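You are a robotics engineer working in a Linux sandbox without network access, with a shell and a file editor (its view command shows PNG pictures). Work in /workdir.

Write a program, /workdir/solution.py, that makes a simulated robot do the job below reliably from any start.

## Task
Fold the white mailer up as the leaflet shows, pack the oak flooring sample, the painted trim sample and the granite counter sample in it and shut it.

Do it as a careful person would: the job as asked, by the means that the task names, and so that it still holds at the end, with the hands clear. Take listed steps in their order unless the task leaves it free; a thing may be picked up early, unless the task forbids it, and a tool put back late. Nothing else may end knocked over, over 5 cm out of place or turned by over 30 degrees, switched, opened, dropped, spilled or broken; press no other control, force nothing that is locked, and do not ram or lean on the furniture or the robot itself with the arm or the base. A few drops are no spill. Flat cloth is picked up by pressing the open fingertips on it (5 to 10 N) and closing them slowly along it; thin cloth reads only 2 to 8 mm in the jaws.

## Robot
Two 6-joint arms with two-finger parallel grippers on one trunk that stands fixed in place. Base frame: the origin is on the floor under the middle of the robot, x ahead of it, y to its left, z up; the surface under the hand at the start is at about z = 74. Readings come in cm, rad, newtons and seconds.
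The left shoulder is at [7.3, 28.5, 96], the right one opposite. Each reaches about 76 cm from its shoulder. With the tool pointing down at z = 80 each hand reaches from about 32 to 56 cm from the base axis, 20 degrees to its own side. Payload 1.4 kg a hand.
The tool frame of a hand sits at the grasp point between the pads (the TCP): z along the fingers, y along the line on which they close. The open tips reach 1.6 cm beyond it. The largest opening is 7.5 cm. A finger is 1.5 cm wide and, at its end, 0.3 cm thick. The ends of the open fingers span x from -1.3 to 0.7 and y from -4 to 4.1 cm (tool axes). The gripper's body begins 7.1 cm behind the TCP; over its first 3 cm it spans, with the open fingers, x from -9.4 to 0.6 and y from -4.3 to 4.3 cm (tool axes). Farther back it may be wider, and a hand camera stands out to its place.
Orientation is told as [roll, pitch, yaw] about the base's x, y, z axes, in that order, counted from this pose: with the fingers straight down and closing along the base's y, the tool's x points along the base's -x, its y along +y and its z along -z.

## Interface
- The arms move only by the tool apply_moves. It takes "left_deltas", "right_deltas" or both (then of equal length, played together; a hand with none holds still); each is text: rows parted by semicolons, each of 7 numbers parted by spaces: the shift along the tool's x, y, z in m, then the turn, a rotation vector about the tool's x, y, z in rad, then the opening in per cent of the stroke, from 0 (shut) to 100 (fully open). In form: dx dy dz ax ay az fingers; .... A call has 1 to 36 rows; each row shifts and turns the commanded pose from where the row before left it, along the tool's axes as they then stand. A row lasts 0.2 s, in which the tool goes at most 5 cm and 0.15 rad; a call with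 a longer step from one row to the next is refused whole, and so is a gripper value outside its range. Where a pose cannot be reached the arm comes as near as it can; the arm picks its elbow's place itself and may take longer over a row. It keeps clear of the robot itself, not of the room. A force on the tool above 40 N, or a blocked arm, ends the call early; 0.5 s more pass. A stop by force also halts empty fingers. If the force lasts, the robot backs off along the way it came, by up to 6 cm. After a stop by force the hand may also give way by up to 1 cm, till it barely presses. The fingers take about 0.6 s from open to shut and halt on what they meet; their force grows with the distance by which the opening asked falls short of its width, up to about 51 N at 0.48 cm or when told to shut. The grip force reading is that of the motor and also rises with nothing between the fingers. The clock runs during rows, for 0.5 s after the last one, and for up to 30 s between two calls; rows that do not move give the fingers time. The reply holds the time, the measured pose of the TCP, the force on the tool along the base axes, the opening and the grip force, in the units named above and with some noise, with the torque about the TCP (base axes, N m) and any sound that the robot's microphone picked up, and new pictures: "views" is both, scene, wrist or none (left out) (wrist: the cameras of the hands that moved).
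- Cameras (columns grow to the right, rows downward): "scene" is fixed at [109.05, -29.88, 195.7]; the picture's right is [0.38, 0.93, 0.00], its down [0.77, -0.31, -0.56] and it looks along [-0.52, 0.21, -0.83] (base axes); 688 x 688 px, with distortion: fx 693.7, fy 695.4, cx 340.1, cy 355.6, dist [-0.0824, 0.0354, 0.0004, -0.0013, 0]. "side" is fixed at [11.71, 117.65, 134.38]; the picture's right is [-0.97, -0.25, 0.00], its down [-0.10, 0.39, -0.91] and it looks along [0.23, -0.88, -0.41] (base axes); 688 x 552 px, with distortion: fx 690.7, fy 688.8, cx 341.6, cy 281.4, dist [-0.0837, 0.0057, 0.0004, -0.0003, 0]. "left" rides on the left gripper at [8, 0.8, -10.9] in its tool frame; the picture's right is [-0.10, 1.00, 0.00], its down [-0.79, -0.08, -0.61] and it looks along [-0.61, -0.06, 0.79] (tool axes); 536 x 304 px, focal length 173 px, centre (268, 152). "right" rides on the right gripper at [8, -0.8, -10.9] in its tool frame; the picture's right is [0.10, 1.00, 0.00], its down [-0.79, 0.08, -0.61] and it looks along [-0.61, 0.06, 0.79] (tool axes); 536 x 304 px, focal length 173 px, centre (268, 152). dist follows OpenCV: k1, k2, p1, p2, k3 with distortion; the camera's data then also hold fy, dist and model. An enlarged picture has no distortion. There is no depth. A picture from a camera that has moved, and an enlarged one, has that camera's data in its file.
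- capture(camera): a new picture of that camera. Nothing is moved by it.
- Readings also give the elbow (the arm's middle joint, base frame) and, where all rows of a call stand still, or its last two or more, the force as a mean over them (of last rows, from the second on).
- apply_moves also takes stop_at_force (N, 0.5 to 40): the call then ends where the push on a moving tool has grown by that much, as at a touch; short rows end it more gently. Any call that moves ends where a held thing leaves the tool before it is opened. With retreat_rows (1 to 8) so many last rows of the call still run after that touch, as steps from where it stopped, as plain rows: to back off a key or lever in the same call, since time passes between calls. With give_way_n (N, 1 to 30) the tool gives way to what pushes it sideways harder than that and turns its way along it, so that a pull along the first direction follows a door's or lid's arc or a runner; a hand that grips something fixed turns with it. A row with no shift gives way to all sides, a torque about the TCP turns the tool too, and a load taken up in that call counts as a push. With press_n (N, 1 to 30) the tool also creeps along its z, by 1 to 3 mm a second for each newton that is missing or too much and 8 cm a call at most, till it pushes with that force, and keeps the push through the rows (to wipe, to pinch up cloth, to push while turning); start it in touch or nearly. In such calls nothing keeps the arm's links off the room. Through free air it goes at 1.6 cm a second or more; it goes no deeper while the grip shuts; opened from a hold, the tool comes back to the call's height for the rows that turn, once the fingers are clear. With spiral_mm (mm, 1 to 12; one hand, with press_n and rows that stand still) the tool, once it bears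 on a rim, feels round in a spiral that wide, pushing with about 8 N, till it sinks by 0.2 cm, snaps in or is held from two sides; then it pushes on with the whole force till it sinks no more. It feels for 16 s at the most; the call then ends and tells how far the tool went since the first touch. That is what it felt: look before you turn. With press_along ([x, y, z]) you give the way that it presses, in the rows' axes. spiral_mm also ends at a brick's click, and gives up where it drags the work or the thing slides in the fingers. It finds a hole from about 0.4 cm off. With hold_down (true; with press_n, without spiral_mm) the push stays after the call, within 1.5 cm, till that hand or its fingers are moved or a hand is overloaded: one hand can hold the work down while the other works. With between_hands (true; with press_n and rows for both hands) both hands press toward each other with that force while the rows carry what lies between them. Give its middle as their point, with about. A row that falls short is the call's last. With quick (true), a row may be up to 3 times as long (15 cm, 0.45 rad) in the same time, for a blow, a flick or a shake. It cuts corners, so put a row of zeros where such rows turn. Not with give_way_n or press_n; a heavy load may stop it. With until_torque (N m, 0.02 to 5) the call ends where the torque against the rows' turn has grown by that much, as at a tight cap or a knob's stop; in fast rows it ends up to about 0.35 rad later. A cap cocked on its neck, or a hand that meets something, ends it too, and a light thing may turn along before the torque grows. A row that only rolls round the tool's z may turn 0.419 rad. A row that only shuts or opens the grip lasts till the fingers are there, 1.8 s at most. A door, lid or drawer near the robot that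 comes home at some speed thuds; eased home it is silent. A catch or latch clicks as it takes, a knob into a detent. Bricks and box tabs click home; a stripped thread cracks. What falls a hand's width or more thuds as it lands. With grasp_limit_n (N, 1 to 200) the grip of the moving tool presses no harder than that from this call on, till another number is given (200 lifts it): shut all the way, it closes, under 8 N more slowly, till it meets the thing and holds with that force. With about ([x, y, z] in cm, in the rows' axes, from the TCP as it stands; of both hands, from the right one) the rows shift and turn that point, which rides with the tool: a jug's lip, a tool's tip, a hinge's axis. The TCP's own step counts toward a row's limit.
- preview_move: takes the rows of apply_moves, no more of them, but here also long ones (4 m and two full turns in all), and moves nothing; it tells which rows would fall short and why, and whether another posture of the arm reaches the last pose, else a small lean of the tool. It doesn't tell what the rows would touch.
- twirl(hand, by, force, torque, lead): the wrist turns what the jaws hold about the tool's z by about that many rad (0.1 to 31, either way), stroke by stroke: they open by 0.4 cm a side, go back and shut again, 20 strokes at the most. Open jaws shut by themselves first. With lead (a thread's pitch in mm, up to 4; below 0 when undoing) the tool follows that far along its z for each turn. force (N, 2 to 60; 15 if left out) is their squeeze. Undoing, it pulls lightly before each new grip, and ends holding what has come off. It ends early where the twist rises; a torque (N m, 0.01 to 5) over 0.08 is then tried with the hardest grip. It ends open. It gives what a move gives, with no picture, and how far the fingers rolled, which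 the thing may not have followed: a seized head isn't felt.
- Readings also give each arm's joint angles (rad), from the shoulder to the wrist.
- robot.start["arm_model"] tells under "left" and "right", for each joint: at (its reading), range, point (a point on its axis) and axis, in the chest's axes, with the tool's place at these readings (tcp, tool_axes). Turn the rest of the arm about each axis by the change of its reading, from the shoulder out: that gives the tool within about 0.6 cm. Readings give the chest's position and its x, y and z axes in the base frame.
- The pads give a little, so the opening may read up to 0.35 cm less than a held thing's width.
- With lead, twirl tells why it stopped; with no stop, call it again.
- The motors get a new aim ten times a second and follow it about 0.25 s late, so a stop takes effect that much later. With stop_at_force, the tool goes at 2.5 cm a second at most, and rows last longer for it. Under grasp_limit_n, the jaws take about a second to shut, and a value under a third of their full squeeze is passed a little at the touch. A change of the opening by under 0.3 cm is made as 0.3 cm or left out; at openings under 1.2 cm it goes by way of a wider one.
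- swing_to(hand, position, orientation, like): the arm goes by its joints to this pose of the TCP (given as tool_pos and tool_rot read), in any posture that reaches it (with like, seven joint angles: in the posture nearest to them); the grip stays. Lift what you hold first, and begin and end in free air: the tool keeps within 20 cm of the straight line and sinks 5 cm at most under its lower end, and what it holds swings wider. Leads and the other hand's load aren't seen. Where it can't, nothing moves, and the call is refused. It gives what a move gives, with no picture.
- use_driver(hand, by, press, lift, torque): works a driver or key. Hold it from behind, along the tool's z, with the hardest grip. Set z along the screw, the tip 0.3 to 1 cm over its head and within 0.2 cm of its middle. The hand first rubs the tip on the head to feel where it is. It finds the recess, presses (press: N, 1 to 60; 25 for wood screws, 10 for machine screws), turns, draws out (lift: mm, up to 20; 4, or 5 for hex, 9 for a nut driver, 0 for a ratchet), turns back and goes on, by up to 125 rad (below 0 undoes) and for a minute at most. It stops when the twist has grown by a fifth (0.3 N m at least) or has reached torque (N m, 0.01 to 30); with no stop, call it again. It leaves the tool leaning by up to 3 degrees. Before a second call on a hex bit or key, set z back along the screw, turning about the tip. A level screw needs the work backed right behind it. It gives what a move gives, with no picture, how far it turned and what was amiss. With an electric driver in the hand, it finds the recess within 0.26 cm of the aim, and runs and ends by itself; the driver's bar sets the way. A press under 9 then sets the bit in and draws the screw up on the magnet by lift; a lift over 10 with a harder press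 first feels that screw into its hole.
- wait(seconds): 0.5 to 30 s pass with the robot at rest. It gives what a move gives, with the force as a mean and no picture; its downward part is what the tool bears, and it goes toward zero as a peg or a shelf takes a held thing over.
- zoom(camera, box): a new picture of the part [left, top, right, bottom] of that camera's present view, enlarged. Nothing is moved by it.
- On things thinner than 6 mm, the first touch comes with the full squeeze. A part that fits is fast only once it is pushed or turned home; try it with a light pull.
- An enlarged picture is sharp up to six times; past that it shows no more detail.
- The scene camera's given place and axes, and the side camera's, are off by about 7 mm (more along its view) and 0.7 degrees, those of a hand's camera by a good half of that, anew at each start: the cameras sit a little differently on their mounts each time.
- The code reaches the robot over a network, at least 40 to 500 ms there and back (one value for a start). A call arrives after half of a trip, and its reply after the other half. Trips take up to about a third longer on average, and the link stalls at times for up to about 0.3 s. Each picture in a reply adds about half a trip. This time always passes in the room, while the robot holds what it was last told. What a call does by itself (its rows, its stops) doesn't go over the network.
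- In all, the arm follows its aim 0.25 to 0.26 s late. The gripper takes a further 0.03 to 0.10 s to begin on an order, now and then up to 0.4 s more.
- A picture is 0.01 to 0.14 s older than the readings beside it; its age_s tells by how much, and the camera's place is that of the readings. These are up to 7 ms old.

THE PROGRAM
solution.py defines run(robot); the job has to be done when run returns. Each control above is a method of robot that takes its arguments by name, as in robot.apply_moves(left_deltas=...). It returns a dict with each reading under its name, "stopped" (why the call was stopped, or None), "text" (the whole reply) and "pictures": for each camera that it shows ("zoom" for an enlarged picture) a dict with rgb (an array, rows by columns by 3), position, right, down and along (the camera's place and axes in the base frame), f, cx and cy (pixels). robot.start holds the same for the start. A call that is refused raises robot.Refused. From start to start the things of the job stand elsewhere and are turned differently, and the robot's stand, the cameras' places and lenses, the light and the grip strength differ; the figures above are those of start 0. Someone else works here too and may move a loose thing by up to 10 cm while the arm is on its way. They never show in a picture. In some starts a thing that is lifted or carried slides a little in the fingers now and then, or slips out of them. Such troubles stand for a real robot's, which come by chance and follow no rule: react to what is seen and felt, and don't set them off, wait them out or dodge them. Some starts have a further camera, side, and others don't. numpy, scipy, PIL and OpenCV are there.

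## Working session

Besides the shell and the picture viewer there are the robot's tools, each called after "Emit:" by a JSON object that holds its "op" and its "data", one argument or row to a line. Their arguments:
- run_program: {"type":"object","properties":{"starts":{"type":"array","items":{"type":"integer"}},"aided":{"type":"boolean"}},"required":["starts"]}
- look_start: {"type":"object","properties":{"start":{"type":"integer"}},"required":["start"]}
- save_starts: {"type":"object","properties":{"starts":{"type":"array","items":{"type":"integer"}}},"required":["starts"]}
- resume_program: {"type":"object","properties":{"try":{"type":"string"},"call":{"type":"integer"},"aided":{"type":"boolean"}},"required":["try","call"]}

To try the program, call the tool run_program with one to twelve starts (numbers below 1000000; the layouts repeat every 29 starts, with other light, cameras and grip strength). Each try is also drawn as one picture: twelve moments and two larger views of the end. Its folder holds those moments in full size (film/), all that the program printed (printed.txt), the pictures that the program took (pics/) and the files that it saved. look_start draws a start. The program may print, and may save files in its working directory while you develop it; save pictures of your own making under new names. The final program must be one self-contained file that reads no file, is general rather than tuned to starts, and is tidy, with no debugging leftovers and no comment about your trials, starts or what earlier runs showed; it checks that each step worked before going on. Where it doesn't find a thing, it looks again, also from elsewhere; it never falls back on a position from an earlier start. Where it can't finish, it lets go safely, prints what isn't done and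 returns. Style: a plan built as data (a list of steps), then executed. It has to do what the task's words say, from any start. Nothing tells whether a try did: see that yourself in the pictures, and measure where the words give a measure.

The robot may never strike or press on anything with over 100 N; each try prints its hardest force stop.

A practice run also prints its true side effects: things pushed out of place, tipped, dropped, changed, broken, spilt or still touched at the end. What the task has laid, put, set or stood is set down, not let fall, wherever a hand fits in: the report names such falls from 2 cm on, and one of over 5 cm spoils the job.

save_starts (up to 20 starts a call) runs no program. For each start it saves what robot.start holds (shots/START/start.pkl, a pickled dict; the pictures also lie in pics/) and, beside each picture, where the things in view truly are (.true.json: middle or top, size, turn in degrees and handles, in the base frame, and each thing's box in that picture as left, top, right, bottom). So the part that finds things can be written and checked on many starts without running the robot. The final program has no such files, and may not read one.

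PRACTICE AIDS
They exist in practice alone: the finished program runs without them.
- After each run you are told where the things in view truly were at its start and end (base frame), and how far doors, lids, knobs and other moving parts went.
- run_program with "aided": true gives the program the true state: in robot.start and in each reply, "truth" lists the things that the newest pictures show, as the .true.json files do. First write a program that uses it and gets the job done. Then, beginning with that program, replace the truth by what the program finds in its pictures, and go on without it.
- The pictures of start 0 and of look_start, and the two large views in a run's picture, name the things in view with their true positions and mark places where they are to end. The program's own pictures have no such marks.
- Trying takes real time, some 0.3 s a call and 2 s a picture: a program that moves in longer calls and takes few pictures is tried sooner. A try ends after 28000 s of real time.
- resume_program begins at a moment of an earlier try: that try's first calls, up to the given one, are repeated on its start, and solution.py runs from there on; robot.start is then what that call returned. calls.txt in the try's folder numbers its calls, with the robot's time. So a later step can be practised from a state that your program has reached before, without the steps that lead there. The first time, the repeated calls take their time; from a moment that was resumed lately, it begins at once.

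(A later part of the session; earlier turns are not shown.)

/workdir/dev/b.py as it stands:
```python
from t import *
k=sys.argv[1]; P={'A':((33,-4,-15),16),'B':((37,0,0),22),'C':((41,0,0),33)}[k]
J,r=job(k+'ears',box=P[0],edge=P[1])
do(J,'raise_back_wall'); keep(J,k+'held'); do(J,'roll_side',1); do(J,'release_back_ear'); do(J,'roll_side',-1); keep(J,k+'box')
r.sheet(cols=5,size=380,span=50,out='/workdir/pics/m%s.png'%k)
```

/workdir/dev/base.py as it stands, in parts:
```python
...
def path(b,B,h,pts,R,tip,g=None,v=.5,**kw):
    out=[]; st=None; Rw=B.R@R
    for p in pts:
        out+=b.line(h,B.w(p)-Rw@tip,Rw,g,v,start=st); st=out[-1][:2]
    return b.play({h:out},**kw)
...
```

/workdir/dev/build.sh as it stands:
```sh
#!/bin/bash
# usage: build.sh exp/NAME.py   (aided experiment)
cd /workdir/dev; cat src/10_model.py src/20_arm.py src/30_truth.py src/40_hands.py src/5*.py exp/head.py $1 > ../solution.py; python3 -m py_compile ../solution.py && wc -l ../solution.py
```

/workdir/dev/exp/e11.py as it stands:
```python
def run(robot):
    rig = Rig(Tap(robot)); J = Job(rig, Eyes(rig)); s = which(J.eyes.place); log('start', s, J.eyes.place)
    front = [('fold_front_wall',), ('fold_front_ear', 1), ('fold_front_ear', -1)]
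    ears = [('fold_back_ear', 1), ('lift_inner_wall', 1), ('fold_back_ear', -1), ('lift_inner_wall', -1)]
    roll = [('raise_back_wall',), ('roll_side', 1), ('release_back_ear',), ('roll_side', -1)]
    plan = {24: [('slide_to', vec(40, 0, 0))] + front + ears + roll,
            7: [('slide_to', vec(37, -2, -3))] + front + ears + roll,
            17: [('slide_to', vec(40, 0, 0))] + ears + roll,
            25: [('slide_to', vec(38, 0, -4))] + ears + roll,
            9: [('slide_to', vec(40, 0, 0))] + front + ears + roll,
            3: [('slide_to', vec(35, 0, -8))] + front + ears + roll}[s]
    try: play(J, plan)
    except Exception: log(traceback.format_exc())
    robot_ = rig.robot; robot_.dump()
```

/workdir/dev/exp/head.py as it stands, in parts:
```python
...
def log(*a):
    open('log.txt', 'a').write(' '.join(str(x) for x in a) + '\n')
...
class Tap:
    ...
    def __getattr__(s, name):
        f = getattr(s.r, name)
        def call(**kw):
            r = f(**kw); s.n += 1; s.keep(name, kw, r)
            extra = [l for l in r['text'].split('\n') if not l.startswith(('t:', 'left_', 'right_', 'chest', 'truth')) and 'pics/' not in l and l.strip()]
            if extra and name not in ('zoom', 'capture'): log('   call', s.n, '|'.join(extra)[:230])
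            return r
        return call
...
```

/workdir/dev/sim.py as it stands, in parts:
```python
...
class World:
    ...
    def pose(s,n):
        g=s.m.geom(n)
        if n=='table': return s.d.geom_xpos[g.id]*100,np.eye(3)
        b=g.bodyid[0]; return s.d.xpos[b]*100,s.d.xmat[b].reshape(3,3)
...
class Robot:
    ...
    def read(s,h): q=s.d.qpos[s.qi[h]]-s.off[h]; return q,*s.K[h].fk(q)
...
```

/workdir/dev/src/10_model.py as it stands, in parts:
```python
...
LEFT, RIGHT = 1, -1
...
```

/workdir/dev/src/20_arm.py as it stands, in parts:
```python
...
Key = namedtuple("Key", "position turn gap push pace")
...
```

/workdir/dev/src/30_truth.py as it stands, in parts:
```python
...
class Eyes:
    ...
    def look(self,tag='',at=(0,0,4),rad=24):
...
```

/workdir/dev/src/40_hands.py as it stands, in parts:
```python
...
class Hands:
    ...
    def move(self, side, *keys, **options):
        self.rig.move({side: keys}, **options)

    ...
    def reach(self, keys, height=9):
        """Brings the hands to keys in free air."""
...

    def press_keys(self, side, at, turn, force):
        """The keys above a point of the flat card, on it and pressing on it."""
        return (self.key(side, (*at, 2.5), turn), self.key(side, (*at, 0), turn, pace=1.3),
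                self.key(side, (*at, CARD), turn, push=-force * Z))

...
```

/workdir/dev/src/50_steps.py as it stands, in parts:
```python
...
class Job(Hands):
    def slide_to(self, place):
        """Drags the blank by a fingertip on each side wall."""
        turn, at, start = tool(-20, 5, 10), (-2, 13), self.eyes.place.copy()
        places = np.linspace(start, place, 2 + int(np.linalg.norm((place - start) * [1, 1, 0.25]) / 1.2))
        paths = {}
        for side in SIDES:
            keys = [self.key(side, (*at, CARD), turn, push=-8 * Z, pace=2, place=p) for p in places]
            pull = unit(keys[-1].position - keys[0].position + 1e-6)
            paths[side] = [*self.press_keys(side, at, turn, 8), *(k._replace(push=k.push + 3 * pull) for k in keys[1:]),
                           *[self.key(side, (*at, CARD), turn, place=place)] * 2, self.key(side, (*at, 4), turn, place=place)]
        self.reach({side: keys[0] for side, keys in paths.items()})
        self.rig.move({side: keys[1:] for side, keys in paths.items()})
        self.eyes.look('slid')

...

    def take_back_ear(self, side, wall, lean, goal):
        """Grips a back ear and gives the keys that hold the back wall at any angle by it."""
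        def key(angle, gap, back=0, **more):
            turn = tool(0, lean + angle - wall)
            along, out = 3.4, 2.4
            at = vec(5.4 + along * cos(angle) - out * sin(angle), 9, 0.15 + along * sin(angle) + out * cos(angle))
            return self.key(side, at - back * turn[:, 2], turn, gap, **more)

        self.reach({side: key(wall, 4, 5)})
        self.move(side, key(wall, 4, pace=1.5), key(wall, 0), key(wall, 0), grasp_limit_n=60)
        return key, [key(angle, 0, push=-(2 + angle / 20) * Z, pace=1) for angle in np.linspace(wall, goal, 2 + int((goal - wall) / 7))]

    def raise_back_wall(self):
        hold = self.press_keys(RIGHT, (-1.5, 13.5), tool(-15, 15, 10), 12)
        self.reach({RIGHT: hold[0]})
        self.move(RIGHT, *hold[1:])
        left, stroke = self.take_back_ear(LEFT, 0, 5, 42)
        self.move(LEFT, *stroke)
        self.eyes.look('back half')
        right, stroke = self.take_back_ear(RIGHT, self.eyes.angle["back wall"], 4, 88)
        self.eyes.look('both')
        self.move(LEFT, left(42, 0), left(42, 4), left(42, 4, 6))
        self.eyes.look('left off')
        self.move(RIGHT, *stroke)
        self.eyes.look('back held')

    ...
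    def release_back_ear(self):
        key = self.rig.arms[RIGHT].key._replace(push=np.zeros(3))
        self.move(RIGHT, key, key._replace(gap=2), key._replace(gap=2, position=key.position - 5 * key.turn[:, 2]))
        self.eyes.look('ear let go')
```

```bash
cd /workdir/dev && python3 - <<'E'
s=open('src/50_steps.py').read()
s=s.replace("def take_back_ear(self, side, wall, lean, goal):","def take_back_ear(self, side, lean, goal):")
s=s.replace("""        self.reach({side: key(wall, 4, 5)})
        self.move(side, key(wall, 4, pace=1.5),""","""        wall = self.eyes.angle["back wall"]
        self.reach({side: key(wall, 4, 5)})
        self.eyes.look('over ear')
        wall = self.eyes.angle["back wall"]
        self.move(side, key(wall, 4, 4), key(wall, 4, pace=1.5),""")
s=s.replace("take_back_ear(LEFT, 0, 5, 42)","take_back_ear(LEFT, 5, 42)").replace("""take_back_ear(RIGHT, self.eyes.angle["back wall"], 4, 88)""","take_back_ear(RIGHT, 5, 88)")
s=s.replace("""        self.move(LEFT, left(42, 0), left(42, 4), left(42, 4, 6))
""","""        self.let_go(LEFT, 4, 7)
""").replace("left, stroke =","stroke =").replace("right, stroke =","stroke =").replace("return key, [key(angle","return [key(angle")
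s=s.replace("""        key = self.rig.arms[RIGHT].key._replace(push=np.zeros(3))
        self.move(RIGHT, key, key._replace(gap=2), key._replace(gap=2, position=key.position - 5 * key.turn[:, 2]))
""","""        self.let_go(RIGHT, 2, 5)
""")
open('src/50_steps.py','w').write(s)
s=open('src/40_hands.py').read()
s=s.replace("""    def press_keys(""",'''    def let_go(self, side, gap, back):
        """Eases off where the hand stands, opens it and draws it back along the fingers."""
        arm = self.rig.arms[side]
        key = Key(*arm.pose(), arm.key.gap, np.zeros(3), 3)
        self.move(side, key, key._replace(gap=gap), key._replace(gap=gap),
                  key._replace(gap=gap, position=key.position - back * key.turn[:, 2]))

    def press_keys(''')
open('src/40_hands.py','w').write(s)
E
python3 b.py B | cut -c1-220 > B.txt & python3 b.py C | cut -c1-220; wait; cat B.txt
```

```text
-1 over ear     t124 [43.   0.1 -3.5] tilt 0 fw=88 lfe=86 lbe=88 lwt=9 liw=23 rfe=85 rbe=88 rwt=9 riw=23
-1 back half    t129 [43.1  0.1 -4. ] tilt 0 fw=88 bw=40 lfe=86 lbe=91 lwt=9 liw=23 rfe=85 rbe=88 rwt=9 riw=23
-1 over ear     t132 [43.1  0.1 -4.2] tilt 0 fw=88 bw=40 lfe=86 lbe=91 lwt=9 liw=23 rfe=85 rbe=88 rwt=9 riw=23
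-1 both         t134 [43.1  0.1 -4.1] tilt 0 fw=88 bw=40 lfe=86 lbe=91 lwt=9 liw=23 rfe=85 rbe=90 rwt=9 riw=23
-1 left off     t137 [43.2  0.  -4.1] tilt 0 fw=88 bw=40 lfe=86 lbe=88 lwt=9 liw=23 rfe=85 rbe=90 rwt=9 riw=23
-1 back held    t139 [43.1  0.1 -4.5] tilt 0 fw=88 bw=87 lfe=86 lbe=88 lwt=9 liw=23 rfe=85 rbe=89 rwt=9 riw=23
== raise_back_wall () 23s {'d': 9.4, 'a': 'lrail', 'b': 'rpbase', 't': 132.7} lblade>floor 23 rblade>outerR 17 lpad>bearL 37 rpad>bearR 35
-1 outer up     t150 [43.1  0.2 -4.8] tilt 0 fw=88 bw=88 lfe=88 lbe=88 low=82 lwt=15 liw=36 rfe=86 rbe=89 rwt=9 riw=23
-1 inner down   t153 [43.4  0.2 -6.9] tilt 0 fw=88 bw=88 lfe=89 lbe=89 low=86 lwt=67 liw=72 rfe=85 rbe=88 rwt=9 riw=23
-1 pinched      t155 [43.3  0.2 -6.6] tilt 0 fw=88 bw=88 lfe=90 lbe=90 low=90 lwt=91 liw=90 rfe=85 rbe=88 rwt=9 riw=23
== roll_side (1,) 16s {'d': 8.8, 'a': 'lnblade', 'b': 'rrail', 't': 151.6} rpad>bearR 42 lweb>wingL 4 rpad>fearR 8 rblade>fearR 1 lblade>innerL 2 lpad>innerL 34 lpad>outerL 34
-1 ear let go   t157 [43.3 -0.2 -6.5] tilt 0 fw=88 bw=84 lfe=90 lbe=90 low=90 lwt=90 liw=90 rfe=85 rbe=88 rwt=9 riw=23
== release_back_ear () 2s {'d': 9.3, 'a': 'lrail', 'b': 'rrail', 't': 156.5} lpad>outerL 42 lpad>innerL 42 rpad>bearR 36 rpad>fearR 6
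-1 outer up     t169 [43.3  0.2 -6. ] tilt 0 fw=88 bw=85 lfe=90 lbe=90 low=90 lwt=90 liw=90 rfe=87 rbe=88 row=73 rwt=18 riw=43
-1 inner down   t172 [43.1  0.1 -6.5] tilt 0 fw=88 bw=85 lfe=90 lbe=90 low=90 lwt=90 liw=90 rfe=89 rbe=89 row=87 rwt=55 riw=88
-1 pinched      t174 [42.9 -0.1 -7.4] tilt 1 fw=88 bw=85 lfe=90 lbe=90 low=90 lwt=90 liw=90 rfe=90 rbe=90 row=90 rwt=90 riw=90
== roll_side (-1,) 16s {'d': 8.7, 'a': 'lrail', 'b': 'rpblade', 't': 169.7} lpad>outerL 42 lpad>innerL 42 rblade>innerR 2 rpad>innerR 34 rpad>topR 8 rpad>outerR 35
-1 over ear     t124 [39.   0.1 -3.2] tilt 0 fw=88 lfe=86 lbe=89 lwt=9 liw=23 rfe=85 rbe=89 rwt=9 riw=22
-1 back half    t128 [38.3  0.5 -2.1] tilt 0 fw=88 bw=38 lfe=86 lbe=91 lwt=9 liw=23 rfe=85 rbe=89 rwt=9 riw=22
-1 over ear     t132 [35.6  1.1 -5.3] tilt 1 fw=88 bw=35 lfe=86 lbe=92 lwt=9 liw=23 rfe=85 rbe=89 rwt=9 riw=22
-1 both         t134 [35.6  0.8 -4.1] tilt 1 fw=88 bw=36 lfe=86 lbe=90 lwt=9 liw=23 rfe=85 rbe=92 rwt=9 riw=22
-1 left off     t137 [35.6  0.8 -4.8] tilt 0 fw=88 bw=36 lfe=86 lbe=89 lwt=9 liw=23 rfe=85 rbe=91 rwt=9 riw=22
-1 back held    t140 [35.4  1.  -4.7] tilt 2 fw=88 bw=87 lid=-3 lfe=86 lbe=89 lwt=9 liw=23 rfe=85 rbe=90 rwt=9 riw=22
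== raise_back_wall () 23s {'d': 6.8, 'a': 'rw2', 'b': 'beam', 't': 138.8} lblade>floor 24 rblade>outerR 43 lpad>bearL 71 lblade>back 7 rpad>bearR 63
-1 outer up     t151 [35.5  1.  -5.7] tilt 1 fw=89 bw=86 lid=-7 lfe=88 lbe=89 low=82 lwt=15 liw=35 rfe=84 rbe=90 rwt=9 riw=22
-1 inner down   t154 [35.7  1.  -7.9] tilt 0 fw=90 bw=86 lid=-7 lfe=89 lbe=89 low=87 lwt=70 liw=70 rfe=81 rbe=88 rwt=9 riw=22
-1 pinched      t155 [35.5  1.1 -7.6] tilt 0 fw=89 bw=85 lid=-7 lfe=90 lbe=90 low=90 lwt=91 liw=90 rfe=82 rbe=88 rwt=9 riw=22
== roll_side (1,) 16s {'d': 4.2, 'a': 'rw3', 'b': 'beam', 't': 154.6} lbase>tuck 1 rpad>bearR 41 rblade>fearR 18 lweb>wingL 5 lblade>innerL 2 rbase>fearR 20 lpad>innerL 35 lpad>outerL 38 lpad>topL 3 rrail>fearR 7
-1 ear let go   t158 [35.4  0.7 -7.5] tilt 0 fw=88 bw=85 lid=-7 lfe=90 lbe=90 low=90 lwt=90 liw=90 rfe=85 rbe=89 rwt=9 riw=22
== release_back_ear () 2s {'d': 2.8, 'a': 'rw2', 'b': 'beam', 't': 156.9} lpad>outerL 40 lpad>innerL 40 rrail>fearR 3 rpad>bearR 36 rbase>fearR 7
-1 outer up     t170 [35.4  1.  -7.2] tilt 0 fw=88 bw=85 lid=-7 lfe=90 lbe=90 low=90 lwt=90 liw=90 rfe=87 rbe=89 row=76 rwt=18 riw=42
-1 inner down   t172 [36.2  1.8 -4.6] tilt 0 fw=88 bw=85 lid=-7 lfe=90 lbe=90 low=90 lwt=90 liw=91 rfe=93 rbe=91 row=90 rwt=39 riw=51
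-1 pinched      t174 [36.3  1.8 -4.5] tilt 0 fw=88 bw=85 lid=-7 lfe=90 lbe=90 low=90 lwt=90 liw=91 rfe=90 rbe=90 row=90 rwt=43 riw=126
== roll_side (-1,) 17s {'d': 1.0, 'a': 'rw2', 'b': 'beam', 't': 158.1} lpad>outerL 43 lpad>innerL 43 rblade>innerR 2 rpad>innerR 26 rpad>topR 117 rpad>outerR 85 rblade>outerR 20
```

```bash
cd /workdir/dev && ./build.sh exp/e11.py
```

```text
557 ../solution.py
```

Emit:
{"op": "run_program", "data": {
  "starts": [24,7,17,25,9,3],
  "aided": true
}}

```text
start 24: the program ran to its end; ended at 7 s after 2 calls; force stops 0; side effects: none; picture: runs/011_start24/film.png
truly, at the start (base frame, cm): white mailer middle [41.0, 3.7, 74.1], turned -91.0 degrees; oak flooring sample middle [59.3, 35.6, 74.8], turned -178.0 degrees; white mailer inside top [41.4, 3.7, 74.3], turned -91.0 degrees; painted trim sample middle [62.5, -27.6, 74.8], turned 48.0 degrees; granite counter sample middle [37.4, -31.6, 74.8], turned -91.0 degrees; white mailer right front ear middle [32.0, -7.5, 74.1], turned to -0.0 degrees (shut 90.0, open 0.0); white mailer right wall top middle [40.7, -13.0, 74.1], turned to 0.0 degrees (shut 90.0, open 0.0); white mailer right inner wall middle [40.7, -16.9, 74.1], turned to 0.0 degrees (shut 90.0, open 0.0); white mailer right outer wall middle [40.8, -9.2, 74.1], turned to -0.0 degrees (shut 90.0, open 0.0); white mailer front wall middle [32.0, 3.9, 74.1], turned to 0.0 degrees (shut 90.0, open 0.0); white mailer left front ear middle [32.3, 15.3, 74.1], turned to -0.0 degrees (shut 90.0, open 0.0); white mailer right back ear middle [49.6, -7.8, 74.1], turned to 0.0 degrees (shut 90.0, open 0.0); white mailer left outer wall middle [41.1, 16.6, 74.1], turned to -0.0 degrees (shut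 90.0, open 0.0); white mailer left wall top middle [41.2, 20.5, 74.1], turned to 0.0 degrees (shut 90.0, open 0.0); white mailer left inner wall middle [41.2, 24.3, 74.1], turned to 0.0 degrees (shut 90.0, open 0.0); white mailer back wall middle [49.9, 3.6, 74.1], turned to -0.0 degrees (shut 90.0, open 0.0)
truly, at the end (base frame, cm): white mailer middle [40.6, 1.9, 74.2], turned -90.0 degrees; oak flooring sample middle [59.3, 35.6, 74.8], turned -178.0 degrees; white mailer inside top [41.0, 1.9, 74.3], turned -90.0 degrees; painted trim sample middle [62.5, -27.6, 74.8], turned 48.0 degrees; granite counter sample middle [37.4, -31.6, 74.8], turned -91.0 degrees; white mailer left outer wall middle [40.5, 14.8, 74.2], turned to -0.0 degrees (shut 90.0, open 0.0); white mailer right outer wall middle [40.7, -11.0, 74.2], turned to 0.0 degrees (shut 90.0, open 0.0); white mailer right wall top middle [40.7, -14.9, 74.2], turned to 0.1 degrees (shut 90.0, open 0.0); white mailer left wall top middle [40.5, 18.6, 74.2], turned to 0.1 degrees (shut 90.0, open 0.0); white mailer left front ear middle [31.7, 13.2, 74.2], turned to 0.0 degrees (shut 90.0, open 0.0); white mailer right front ear middle [31.9, -9.6, 74.2], turned to 0.0 degrees (shut 90.0, open 0.0); white mailer right inner wall middle [40.7, -18.8, 74.2], turned to -0.0 degrees (shut 90.0, open 0.0); white mailer left inner wall middle [40.4, 22.5, 74.2], turned to 0.0 degrees (shut 90.0, open 0.0); white mailer left back ear middle [49.3, 13.3, 74.2], turned to 0.0 degrees (shut 90.0, open 0.0); white mailer right back ear middle [49.5, -9.5, 74.2], turned to 0.0 degrees (shut 90.0, open 0.0); white mailer front wall middle [31.7, 1.8, 74.2], turned to 0.0 degrees (shut 90.0, open 0.0)
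truly, parts that move: white mailer right front ear turns from 90 (shut) to 0 (open) degrees: -0 at the start, -0 to -0 on the way, 0 at the end; white mailer right wall top turns from 90 (shut) to 0 (open) degrees: 0 at the start, 0 to 0.1 on the way, 0.1 at the end; white mailer right inner wall turns from 90 (shut) to 0 (open) degrees: 0 at the start, 0 to 0 on the way, -0 at the end; white mailer right outer wall turns from 90 (shut) to 0 (open) degrees: -0 at the start, -0 to -0 on the way, 0 at the end; white mailer front wall turns from 90 (shut) to 0 (open) degrees: 0 at the start, 0 to 0 on the way, 0 at the end; white mailer left front ear turns from 90 (shut) to 0 (open) degrees: -0 at the start, -0 to -0 on the way, 0 at the end; white mailer right back ear turns from 90 (shut) to 0 (open) degrees: 0 at the start, 0 to 0 on the way, 0 at the end; white mailer left outer wall turns from 90 (shut) to 0 (open) degrees: -0 at the start, -0 to -0 on the way, -0 at the end

start 7: the program ran to its end; ended at 6 s after 2 calls; force stops 0; side effects: none; picture: runs/011_start7/film.png
truly, at the start (base frame, cm): white mailer middle [36.2, -7.3, 74.1], turned -95.0 degrees; oak flooring sample middle [52.5, 18.7, 74.8], turned -169.0 degrees; white mailer inside top [36.6, -7.4, 74.3], turned -95.0 degrees; painted trim sample middle [49.7, -33.7, 74.8], turned -134.0 degrees; granite counter sample middle [33.1, -37.6, 74.8], turned 133.0 degrees; white mailer left front ear middle [28.5, 4.8, 74.1], turned to -0.0 degrees (shut 90.0, open 0.0); white mailer front wall middle [27.3, -6.5, 74.1], turned to 0.0 degrees (shut 90.0, open 0.0); white mailer left outer wall middle [37.4, 5.5, 74.1], turned to -0.0 degrees (shut 90.0, open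 0.0); white mailer right inner wall middle [34.3, -27.9, 74.1], turned to 0.0 degrees (shut 90.0, open 0.0); white mailer left wall top middle [37.8, 9.4, 74.1], turned to 0.0 degrees (shut 90.0, open 0.0); white mailer right wall top middle [34.6, -24.0, 74.1], turned to 0.0 degrees (shut 90.0, open 0.0); white mailer right outer wall middle [35.0, -20.2, 74.1], turned to -0.0 degrees (shut 90.0, open 0.0); white mailer left inner wall middle [38.2, 13.2, 74.1], turned to 0.0 degrees (shut 90.0, open 0.0); white mailer right back ear middle [43.9, -19.5, 74.1], turned to 0.0 degrees (shut 90.0, open 0.0); white mailer right front ear middle [26.4, -17.8, 74.1], turned to -0.0 degrees (shut 90.0, open 0.0); white mailer left back ear middle [46.1, 3.2, 74.1], turned to 0.0 degrees (shut 90.0, open 0.0)
truly, at the end (base frame, cm): white mailer middle [36.7, -3.8, 74.2], turned -95.0 degrees; oak flooring sample middle [52.5, 18.7, 74.8], turned -169.0 degrees; white mailer inside top [37.1, -3.8, 74.3], turned -95.0 degrees; painted trim sample middle [49.7, -33.7, 74.8], turned -134.0 degrees; granite counter sample middle [33.1, -37.6, 74.8], turned 133.0 degrees; white mailer right outer wall middle [35.6, -16.7, 74.2], turned to -0.0 degrees (shut 90.0, open 0.0); white mailer left wall top middle [38.0, 12.9, 74.2], turned to 0.1 degrees (shut 90.0, open 0.0); white mailer left outer wall middle [37.7, 9.0, 74.2], turned to -0.0 degrees (shut 90.0, open 0.0); white mailer right wall top middle [35.3, -20.5, 74.2], turned to 0.1 degrees (shut 90.0, open 0.0); white mailer left inner wall middle [38.4, 16.7, 74.2], turned to -0.0 degrees (shut 90.0, open 0.0); white mailer left front ear middle [28.8, 8.3, 74.2], turned to 0.0 degrees (shut 90.0, open 0.0); white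 mailer right front ear middle [27.0, -14.5, 74.2], turned to 0.0 degrees (shut 90.0, open 0.0); white mailer right inner wall middle [35.0, -24.3, 74.2], turned to 0.0 degrees (shut 90.0, open 0.0); white mailer right back ear middle [44.5, -15.9, 74.2], turned to 0.0 degrees (shut 90.0, open 0.0); white mailer left back ear middle [46.4, 6.8, 74.2], turned to 0.0 degrees (shut 90.0, open 0.0); white mailer front wall middle [27.8, -3.1, 74.2], turned to 0.0 degrees (shut 90.0, open 0.0)
truly, parts that move: white mailer left front ear turns from 90 (shut) to 0 (open) degrees: -0 at the start, -0 to -0 on the way, 0 at the end; white mailer front wall turns from 90 (shut) to 0 (open) degrees: 0 at the start, 0 to 0 on the way, 0 at the end; white mailer left outer wall turns from 90 (shut) to 0 (open) degrees: -0 at the start, -0 to -0 on the way, -0 at the end; white mailer right inner wall turns from 90 (shut) to 0 (open) degrees: 0 at the start, 0 to 0 on the way, 0 at the end; white mailer left wall top turns from 90 (shut) to 0 (open) degrees: 0 at the start, 0 to 0.1 on the way, 0.1 at the end; white mailer right wall top turns from 90 (shut) to 0 (open) degrees: 0 at the start, 0 to 0.1 on the way, 0.1 at the end; white mailer right outer wall turns from 90 (shut) to 0 (open) degrees: -0 at the start, -0 to -0 on the way, -0 at the end; white mailer left inner wall turns from 90 (shut) to 0 (open) degrees: 0 at the start, 0 to 0 on the way, -0 at the end

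start 17: the program ran to its end; ended at 8 s after 2 calls; force stops 0; side effects: none; picture: runs/011_start17/film.png
truly, at the start (base frame, cm): white mailer middle [42.9, -3.2, 74.1], turned -88.0 degrees; oak flooring sample middle [37.0, 31.7, 74.8], turned -17.0 degrees; white mailer inside top [43.3, -3.2, 74.3], turned -88.0 degrees; painted trim sample middle [42.6, -41.2, 74.8], turned -92.0 degrees; granite counter sample middle [56.5, -27.8, 74.8], turned -4.0 degrees; white mailer left front ear middle [33.6, 7.8, 74.1], turned to -0.0 degrees (shut 90.0, open 0.0); white mailer front wall middle [34.0, -3.6, 74.1], turned to 0.0 degrees (shut 90.0, open 0.0); white mailer left outer wall middle [42.3, 9.7, 74.1], turned to -0.0 degrees (shut 90.0, open 0.0); white mailer left wall top middle [42.1, 13.6, 74.1], turned to 0.0 degrees (shut 90.0, open 0.0); white mailer left inner wall middle [42.0, 17.4, 74.1], turned to 0.0 degrees (shut 90.0, open 0.0); white mailer right front ear middle [34.6, -15.0, 74.1], turned to -0.0 degrees (shut 90.0, open 0.0); white mailer left back ear middle [51.2, 8.6, 74.1], turned to 0.0 degrees (shut 90.0, open 0.0); white mailer back wall middle [51.8, -2.8, 74.1], turned to -0.0 degrees (shut 90.0, open 0.0); white mailer right outer wall middle [43.4, -16.1, 74.1], turned to -0.0 degrees (shut 90.0, open 0.0); white mailer right wall top middle [43.6, -20.0, 74.1], turned to 0.0 degrees (shut 90.0, open 0.0); white mailer right back ear middle [52.2, -14.2, 74.1], turned to 0.0 degrees (shut 90.0, open 0.0)
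truly, at the end (base frame, cm): white mailer middle [41.5, -1.6, 74.2], turned -90.0 degrees; oak flooring sample middle [37.0, 31.7, 74.8], turned -17.0 degrees; white mailer inside top [41.9, -1.6, 74.3], turned -90.0 degrees; painted trim sample middle [42.6, -41.2, 74.8], turned -92.0 degrees; granite counter sample middle [56.5, -27.8, 74.8], turned -4.0 degrees; white mailer right outer wall middle [41.4, -14.5, 74.2], turned to -0.0 degrees (shut 90.0, open 0.0); white mailer left outer wall middle [41.5, 11.3, 74.2], turned to 0.0 degrees (shut 90.0, open 0.0); white mailer left wall top middle [41.5, 15.2, 74.2], turned to 0.1 degrees (shut 90.0, open 0.0); white mailer right wall top middle [41.4, -18.4, 74.2], turned to 0.2 degrees (shut 90.0, open 0.0); white mailer right front ear middle [32.6, -12.9, 74.2], turned to 0.0 degrees (shut 90.0, open 0.0); white mailer left front ear middle [32.7, 9.8, 74.2], turned to 0.0 degrees (shut 90.0, open 0.0); white mailer left inner wall middle [41.5, 19.0, 74.2], turned to 0.0 degrees (shut 90.0, open 0.0); white mailer right inner wall middle [41.4, -22.2, 74.2], turned to 0.0 degrees (shut 90.0, open 0.0); white mailer right back ear middle [50.2, -13.0, 74.2], turned to 0.0 degrees (shut 90.0, open 0.0); white mailer left back ear middle [50.3, 9.8, 74.2], turned to 0.0 degrees (shut 90.0, open 0.0); white mailer front wall middle [32.5, -1.5, 74.2], turned to 0.0 degrees (shut 90.0, open 0.0)
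truly, parts that move: white mailer left front ear turns from 90 (shut) to 0 (open) degrees: -0 at the start, -0 to -0 on the way, 0 at the end; white mailer front wall turns from 90 (shut) to 0 (open) degrees: 0 at the start, 0 to 0 on the way, 0 at the end; white mailer left outer wall turns from 90 (shut) to 0 (open) degrees: -0 at the start, -0 to -0 on the way, 0 at the end; white mailer left wall top turns from 90 (shut) to 0 (open) degrees: 0 at the start, 0 to 0.1 on the way, 0.1 at the end; white mailer left inner wall turns from 90 (shut) to 0 (open) degrees: 0 at the start, 0 to 0 on the way, 0 at the end; white mailer right front ear turns from 90 (shut) to 0 (open) degrees: -0 at the start, -0 to -0 on the way, 0 at the end; white mailer left back ear turns from 90 (shut) to 0 (open) degrees: 0 at the start, 0 to 0 on the way, 0 at the end; white mailer back wall turns from 90 (shut) to 0 (open) degrees: -0 at the start, -0 to -0 on the way, -0 at the end

start 25: the program ran to its end; ended at 8 s after 2 calls; force stops 0; side effects: none; picture: runs/011_start25/film.png
truly, at the start (base frame, cm): white mailer middle [39.4, 3.9, 74.1], turned -99.0 degrees; oak flooring sample middle [41.2, 39.4, 74.8], turned 143.0 degrees; white mailer inside top [39.8, 3.9, 74.3], turned -99.0 degrees; painted trim sample middle [52.7, -32.2, 74.8], turned 8.0 degrees; granite counter sample middle [55.7, -18.2, 74.8], turned 105.0 degrees; white mailer left front ear middle [32.4, 16.5, 74.1], turned to -0.0 degrees (shut 90.0, open 0.0); white mailer front wall middle [30.6, 5.2, 74.1], turned to 0.0 degrees (shut 90.0, open 0.0); white mailer left outer wall middle [41.3, 16.7, 74.1], turned to -0.0 degrees (shut 90.0, open 0.0); white mailer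 left wall top middle [41.9, 20.5, 74.1], turned to 0.0 degrees (shut 90.0, open 0.0); white mailer left inner wall middle [42.5, 24.3, 74.1], turned to 0.0 degrees (shut 90.0, open 0.0); white mailer right front ear middle [29.0, -6.0, 74.1], turned to -0.0 degrees (shut 90.0, open 0.0); white mailer left back ear middle [49.8, 13.9, 74.1], turned to 0.0 degrees (shut 90.0, open 0.0); white mailer back wall middle [48.3, 2.6, 74.1], turned to -0.0 degrees (shut 90.0, open 0.0); white mailer right outer wall middle [37.5, -8.8, 74.1], turned to -0.0 degrees (shut 90.0, open 0.0); white mailer right wall top middle [36.9, -12.7, 74.1], turned to 0.0 degrees (shut 90.0, open 0.0); white mailer right back ear middle [46.4, -8.7, 74.1], turned to 0.0 degrees (shut 90.0, open 0.0)
truly, at the end (base frame, cm): white mailer middle [38.7, 1.8, 74.2], turned -95.0 degrees; oak flooring sample middle [41.2, 39.4, 74.8], turned 143.0 degrees; white mailer inside top [39.1, 1.7, 74.3], turned -95.0 degrees; painted trim sample middle [52.7, -32.2, 74.8], turned 8.0 degrees; granite counter sample middle [55.7, -18.4, 74.8], turned 103.0 degrees; white mailer left outer wall middle [39.7, 14.6, 74.1], turned to 0.0 degrees (shut 90.0, open 0.0); white mailer right wall top middle [37.3, -15.0, 74.2], turned to 0.2 degrees (shut 90.0, open 0.0); white mailer right outer wall middle [37.6, -11.1, 74.1], turned to -0.0 degrees (shut 90.0, open 0.0); white mailer left wall top middle [40.0, 18.5, 74.2], turned to 0.2 degrees (shut 90.0, open 0.0); white mailer right inner wall middle [37.0, -18.8, 74.2], turned to 0.0 degrees (shut 90.0, open 0.0); white mailer left front ear middle [30.8, 13.8, 74.2], turned to 0.0 degrees (shut 90.0, open 0.0); white mailer right front ear middle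 [29.0, -8.9, 74.2], turned to 0.0 degrees (shut 90.0, open 0.0); white mailer left inner wall middle [40.3, 22.3, 74.2], turned to 0.0 degrees (shut 90.0, open 0.0); white mailer left back ear middle [48.3, 12.4, 74.2], turned to 0.0 degrees (shut 90.0, open 0.0); white mailer right back ear middle [46.5, -10.3, 74.2], turned to 0.0 degrees (shut 90.0, open 0.0); white mailer front wall middle [29.8, 2.5, 74.2], turned to 0.0 degrees (shut 90.0, open 0.0)
truly, parts that move: white mailer left front ear turns from 90 (shut) to 0 (open) degrees: -0 at the start, -0 to -0 on the way, 0 at the end; white mailer front wall turns from 90 (shut) to 0 (open) degrees: 0 at the start, 0 to 0 on the way, 0 at the end; white mailer left outer wall turns from 90 (shut) to 0 (open) degrees: -0 at the start, -0 to -0 on the way, 0 at the end; white mailer left wall top turns from 90 (shut) to 0 (open) degrees: 0 at the start, 0 to 0.2 on the way, 0.2 at the end; white mailer left inner wall turns from 90 (shut) to 0 (open) degrees: 0 at the start, 0 to 0 on the way, 0 at the end; white mailer right front ear turns from 90 (shut) to 0 (open) degrees: -0 at the start, -0 to -0 on the way, 0 at the end; white mailer left back ear turns from 90 (shut) to 0 (open) degrees: 0 at the start, 0 to 0 on the way, 0 at the end; white mailer back wall turns from 90 (shut) to 0 (open) degrees: -0 at the start, -0 to -0 on the way, -0 at the end

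start 9: the program ran to its end; ended at 6 s after 2 calls; force stops 0; side effects: none; picture: runs/011_start9/film.png
truly, at the start (base frame, cm): white mailer middle [42.3, -3.1, 74.1], turned -82.0 degrees; oak flooring sample middle [51.6, 42.6, 74.8], turned 155.0 degrees; white mailer inside top [42.7, -3.1, 74.3], turned -82.0 degrees; painted trim sample middle [63.4, -22.9, 74.8], turned -78.0 degrees; granite counter sample middle [66.3, -35.2, 74.8], turned -69.0 degrees; white mailer right front ear middle [35.1, -15.6, 74.1], turned to -0.0 degrees (shut 90.0, open 0.0); white mailer right wall top middle [44.5, -19.7, 74.1], turned to 0.0 degrees (shut 90.0, open 0.0); white mailer left front ear middle [32.0, 7.0, 74.1], turned to -0.0 degrees (shut 90.0, open 0.0); white mailer right inner wall middle [45.0, -23.5, 74.1], turned to 0.0 degrees (shut 90.0, open 0.0); white mailer right outer wall middle [44.0, -15.9, 74.1], turned to -0.0 degrees (shut 90.0, open 0.0); white mailer left wall top middle [40.0, 13.5, 74.1], turned to 0.0 degrees (shut 90.0, open 0.0); white mailer left inner wall middle [39.5, 17.3, 74.1], turned to 0.0 degrees (shut 90.0, open 0.0); white mailer left outer wall middle [40.6, 9.7, 74.1], turned to -0.0 degrees (shut 90.0, open 0.0); white mailer front wall middle [33.4, -4.3, 74.1], turned to -0.0 degrees (shut 90.0, open 0.0); white mailer right back ear middle [52.5, -13.2, 74.1], turned to 0.0 degrees (shut 90.0, open 0.0); white mailer left back ear middle [49.5, 9.4, 74.1], turned to 0.0 degrees (shut 90.0, open 0.0)
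truly, at the end (base frame, cm): white mailer middle [40.8, -1.1, 74.2], turned -87.0 degrees; oak flooring sample middle [51.6, 42.6, 74.8], turned 155.0 degrees; white mailer inside top [41.2, -1.1, 74.3], turned -87.0 degrees; painted trim sample middle [63.4, -22.9, 74.8], turned -78.0 degrees; granite counter sample middle [66.3, -35.2, 74.8], turned -69.0 degrees; white mailer right outer wall middle [41.4, -14.0, 74.1], turned to -0.0 degrees (shut 90.0, open 0.0); white mailer left outer wall middle [40.2, 11.8, 74.2], turned to -0.0 degrees (shut 90.0, open 0.0); white mailer left wall top middle [40.0, 15.7, 74.2], turned to 0.1 degrees (shut 90.0, open 0.0); white mailer right wall top middle [41.5, -17.8, 74.2], turned to 0.1 degrees (shut 90.0, open 0.0); white mailer right front ear middle [32.5, -12.8, 74.2], turned to 0.0 degrees (shut 90.0, open 0.0); white mailer left inner wall middle [39.9, 19.5, 74.2], turned to 0.0 degrees (shut 90.0, open 0.0); white mailer left front ear middle [31.5, 9.9, 74.2], turned to 0.0 degrees (shut 90.0, open 0.0); white mailer right inner wall middle [41.7, -21.7, 74.2], turned to 0.0 degrees (shut 90.0, open 0.0); white mailer left back ear middle [49.1, 10.7, 74.2], turned to 0.0 degrees (shut 90.0, open 0.0); white mailer right back ear middle [50.1, -12.1, 74.2], turned to 0.0 degrees (shut 90.0, open 0.0); white mailer front wall middle [31.9, -1.5, 74.2], turned to 0.0 degrees (shut 90.0, open 0.0)
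truly, parts that move: white mailer right front ear turns from 90 (shut) to 0 (open) degrees: -0 at the start, -0 to -0 on the way, 0 at the end; white mailer right wall top turns from 90 (shut) to 0 (open) degrees: 0 at the start, 0 to 0.1 on the way, 0.1 at the end; white mailer left front ear turns from 90 (shut) to 0 (open) degrees: -0 at the start, -0 to -0 on the way, 0 at the end; white mailer right inner wall turns from 90 (shut) to 0 (open) degrees: 0 at the start, 0 to 0 on the way, 0 at the end; white mailer right outer wall turns from 90 (shut) to 0 (open) degrees: -0 at the start, -0 to -0 on the way, -0 at the end; white mailer left wall top turns from 90 (shut) to 0 (open) degrees: 0 at the start, 0 to 0.1 on the way, 0.1 at the end; white mailer left inner wall turns from 90 (shut) to 0 (open) degrees: 0 at the start, 0 to 0 on the way, 0 at the end; white mailer left outer wall turns from 90 (shut) to 0 (open) degrees: -0 at the start, -0 to -0 on the way, -0 at the end

start 3: the program ran to its end; ended at 7 s after 2 calls; force stops 0; side effects: none; picture: runs/011_start3/film.png
truly, at the start (base frame, cm): white mailer middle [29.7, 3.5, 74.1], turned -92.0 degrees; oak flooring sample middle [41.1, 31.3, 74.8], turned -123.0 degrees; white mailer inside top [30.1, 3.4, 74.3], turned -92.0 degrees; painted trim sample middle [37.7, -40.0, 74.8], turned -87.0 degrees; granite counter sample middle [48.5, -20.7, 74.8], turned 174.0 degrees; white mailer right inner wall middle [28.8, -17.1, 74.1], turned to 0.0 degrees (shut 90.0, open 0.0); white mailer right wall top middle [29.0, -13.3, 74.1], turned to 0.0 degrees (shut 90.0, open 0.0); white mailer right back ear middle [38.0, -8.3, 74.1], turned to 0.0 degrees (shut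 90.0, open 0.0); white mailer right outer wall middle [29.2, -9.4, 74.1], turned to -0.0 degrees (shut 90.0, open 0.0); white mailer left outer wall middle [30.2, 16.4, 74.1], turned to -0.0 degrees (shut 90.0, open 0.0); white mailer left back ear middle [39.0, 14.5, 74.1], turned to 0.0 degrees (shut 90.0, open 0.0); white mailer left wall top middle [30.4, 20.2, 74.1], turned to 0.0 degrees (shut 90.0, open 0.0); white mailer right lid wing middle [46.9, -8.1, 74.1], turned to 0.0 degrees (shut 90.0, open 0.0); white mailer left front ear middle [21.4, 15.2, 74.1], turned to -0.0 degrees (shut 90.0, open 0.0); white mailer back wall middle [38.6, 3.1, 74.1], turned to -0.0 degrees (shut 90.0, open 0.0); white mailer left inner wall middle [30.5, 24.1, 74.1], turned to 0.0 degrees (shut 90.0, open 0.0)
truly, at the end (base frame, cm): white mailer middle [32.8, 1.2, 74.2], turned -95.0 degrees; oak flooring sample middle [41.1, 31.3, 74.8], turned -123.0 degrees; white mailer inside top [33.2, 1.2, 74.3], turned -95.0 degrees; painted trim sample middle [37.7, -40.0, 74.8], turned -87.0 degrees; granite counter sample middle [48.5, -20.7, 74.8], turned 174.0 degrees; white mailer right outer wall middle [31.7, -11.6, 74.1], turned to -0.0 degrees (shut 90.0, open 0.0); white mailer left outer wall middle [33.9, 14.1, 74.1], turned to -0.0 degrees (shut 90.0, open 0.0); white mailer right wall top middle [31.4, -15.5, 74.2], turned to 0.1 degrees (shut 90.0, open 0.0); white mailer left wall top middle [34.2, 17.9, 74.2], turned to 0.1 degrees (shut 90.0, open 0.0); white mailer right inner wall middle [31.0, -19.3, 74.2], turned to 0.0 degrees (shut 90.0, open 0.0); white mailer left back ear middle [42.5, 11.8, 74.2], turned to 0.0 degrees (shut 90.0, open 0.0); white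 mailer left inner wall middle [34.5, 21.7, 74.2], turned to 0.0 degrees (shut 90.0, open 0.0); white mailer right front ear middle [23.0, -9.4, 74.2], turned to 0.0 degrees (shut 90.0, open 0.0); white mailer right back ear middle [40.6, -10.9, 74.2], turned to 0.0 degrees (shut 90.0, open 0.0); white mailer left front ear middle [25.0, 13.3, 74.2], turned to 0.0 degrees (shut 90.0, open 0.0); white mailer back wall middle [41.7, 0.5, 74.2], turned to -0.0 degrees (shut 90.0, open 0.0)
truly, parts that move: white mailer right inner wall turns from 90 (shut) to 0 (open) degrees: 0 at the start, 0 to 0 on the way, 0 at the end; white mailer right wall top turns from 90 (shut) to 0 (open) degrees: 0 at the start, 0 to 0.1 on the way, 0.1 at the end; white mailer right back ear turns from 90 (shut) to 0 (open) degrees: 0 at the start, 0 to 0 on the way, 0 at the end; white mailer right outer wall turns from 90 (shut) to 0 (open) degrees: -0 at the start, -0 to -0 on the way, -0 at the end; white mailer left outer wall turns from 90 (shut) to 0 (open) degrees: -0 at the start, -0 to -0 on the way, -0 at the end; white mailer left back ear turns from 90 (shut) to 0 (open) degrees: 0 at the start, 0 to 0 on the way, 0 at the end; white mailer left wall top turns from 90 (shut) to 0 (open) degrees: 0 at the start, 0 to 0.1 on the way, 0.1 at the end; white mailer right lid wing turns from 90 (shut) to 0 (open) degrees: 0 at the start, 0 to 0 on the way, 0 at the end
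```

```bash
cd /workdir; for s in 24 7; do cat runs/011_start$s/log.txt | cut -c1-300; done; cat runs/011_start24/calls.txt | cut -c1-200
```

```text
start 24 [41.   3.7 -1. ]
== slide_to [array([40.,  0.,  0.])] call 0
   call 1 left joints allow a turn about the tool's z of: [2.094, -2.094]|right joints allow a turn about the tool's z of: [1.92, -2.269]
   call 2 left joints allow a turn about the tool's z of: [2.094, -2.094]|right joints allow a turn about the tool's z of: [2.094, -2.094]
Traceback (most recent call last):
  File "solution.py", line 555, in run
    try: play(J, plan)
         ~~~~^^^^^^^^^
  File "solution.py", line 538, in play
    try: getattr(J, name)(*a)
         ~~~~~~~~~~~~~~~~^^^^
  File "solution.py", line 418, in slide_to
    self.eyes.look('slid')
    ~~~~~~~~~~~~~~^^^^^^^^
  File "solution.py", line 283, in look
    if hasattr(R,'snap'): self.note(self.rig.take(R.wait(.3))); R.snap(tag)
                                                  ~~~~~~^^^^
TypeError: Tap.__getattr__.<locals>.call() takes 0 positional arguments but 1 was given

start 7 [36.2 -7.3 -5. ]
== slide_to [array([37., -2., -3.])] call 0
   call 1 left joints allow a turn about the tool's z of: [2.269, -1.92]|right joints allow a turn about the tool's z of: [2.094, -2.094]
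   call 2 left joints allow a turn about the tool's z of: [2.094, -2.094]|right joints allow a turn about the tool's z of: [1.92, -2.269]
Traceback (most recent call last):
  File "solution.py", line 555, in run
    try: play(J, plan)
         ~~~~^^^^^^^^^
  File "solution.py", line 538, in play
    try: getattr(J, name)(*a)
         ~~~~~~~~~~~~~~~~^^^^
  File "solution.py", line 418, in slide_to
    self.eyes.look('slid')
    ~~~~~~~~~~~~~~^^^^^^^^
  File "solution.py", line 283, in look
    if hasattr(R,'snap'): self.note(self.rig.take(R.wait(.3))); R.snap(tag)
                                                  ~~~~~~^^^^
TypeError: Tap.__getattr__.<locals>.call() takes 0 positional arguments but 1 was given

1 3.0 s apply_moves
2 6.5 s apply_moves
```

```bash
cd /workdir/dev && python3 - <<'E'
s=open('exp/head.py').read()
s=s.replace("""        f = getattr(s.r, name)
""","""        if name == 'snap': raise AttributeError(name)
        f = getattr(s.r, name)
""").replace("and 'pics/' not in l and l.strip()]","and 'pics/' not in l and 'joints allow' not in l and l.strip()]")
open('exp/head.py','w').write(s)
s=open('src/50_steps.py').read()
s=s.replace("""        self.rig.move({side: keys[1:] for side, keys in paths.items()})
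""","""        self.rig.move({side: keys[1:-3] for side, keys in paths.items()})
        self.eyes.look('sliding')
        self.rig.move({side: keys[-3:] for side, keys in paths.items()})
""")
open('src/50_steps.py','w').write(s)
E
cat > pre.py <<'E'
"""pre-flight: runs the built solution.py on the stand-in. usage: pre.py x y heading edge"""
import sys,os; sys.path.insert(0,'/workdir/dev'); import sim
os.makedirs('/tmp/pre',exist_ok=True); os.chdir('/tmp/pre'); os.system('rm -f /tmp/pre/*')
a=[float(x) for x in sys.argv[1:]]; r=sim.Robot(box=a[:3],edge=a[3]); g={'__name__':'sol'}; exec(open('/workdir/solution.py').read(),g); g['run'](r)
os.system('cut -c1-170 log.txt | grep -v "^     " | tail -%s'%os.environ.get('N','12'))
E
./build.sh exp/e11.py; python3 pre.py 41 3.7 -1 33
```

```text
560 ../solution.py
21 back held    t149 [39.9  2.3 -5.2] tilt 0 fw=88 bw=88 lfe=85 lbe=88 lwt=9 liw=23 rfe=85 rbe=90 rwt=9 riw=23 
== roll_side [1] call 82
22 outer up     t159 [39.9  2.3 -5.6] tilt 0 fw=88 bw=88 lid=-5 lfe=88 lbe=88 low=82 lwt=15 liw=36 rfe=86 rbe=90 rwt=9 riw=23 
23 inner down   t162 [40.2  2.3 -7.9] tilt 0 fw=88 bw=88 lid=-5 lfe=89 lbe=89 low=86 lwt=66 liw=74 rfe=85 rbe=88 rwt=9 riw=23 
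   call 88 a click
24 pinched      t164 [40.2  2.4 -7.8] tilt 0 fw=88 bw=88 lid=-5 lfe=90 lbe=90 low=90 lwt=91 liw=90 rfe=86 rbe=88 rwt=9 riw=23 
== release_back_ear [] call 91
25 ear let go   t167 [40.1  2.  -7.5] tilt 0 fw=88 bw=85 lid=-5 lfe=90 lbe=90 low=90 lwt=90 liw=90 rfe=85 rbe=88 rwt=9 riw=23 
== roll_side [-1] call 95
26 outer up     t178 [40.2  2.4 -6.9] tilt 0 fw=88 bw=85 lid=-5 lfe=90 lbe=90 low=90 lwt=90 liw=90 rfe=87 rbe=88 row=73 rwt=18 riw=44 
27 inner down   t181 [41.1  3.3 -4. ] tilt 0 fw=88 bw=85 lid=-5 lfe=90 lbe=90 low=90 lwt=90 liw=91 rfe=90 rbe=90 row=90 rwt=56 riw=26 
28 pinched      t183 [41.3  3.3 -3.6] tilt 0 fw=88 bw=85 lid=-5 lfe=90 lbe=90 low=90 lwt=90 liw=90 rfe=92 rbe=91 row=90 rwt=90 riw=26 
```

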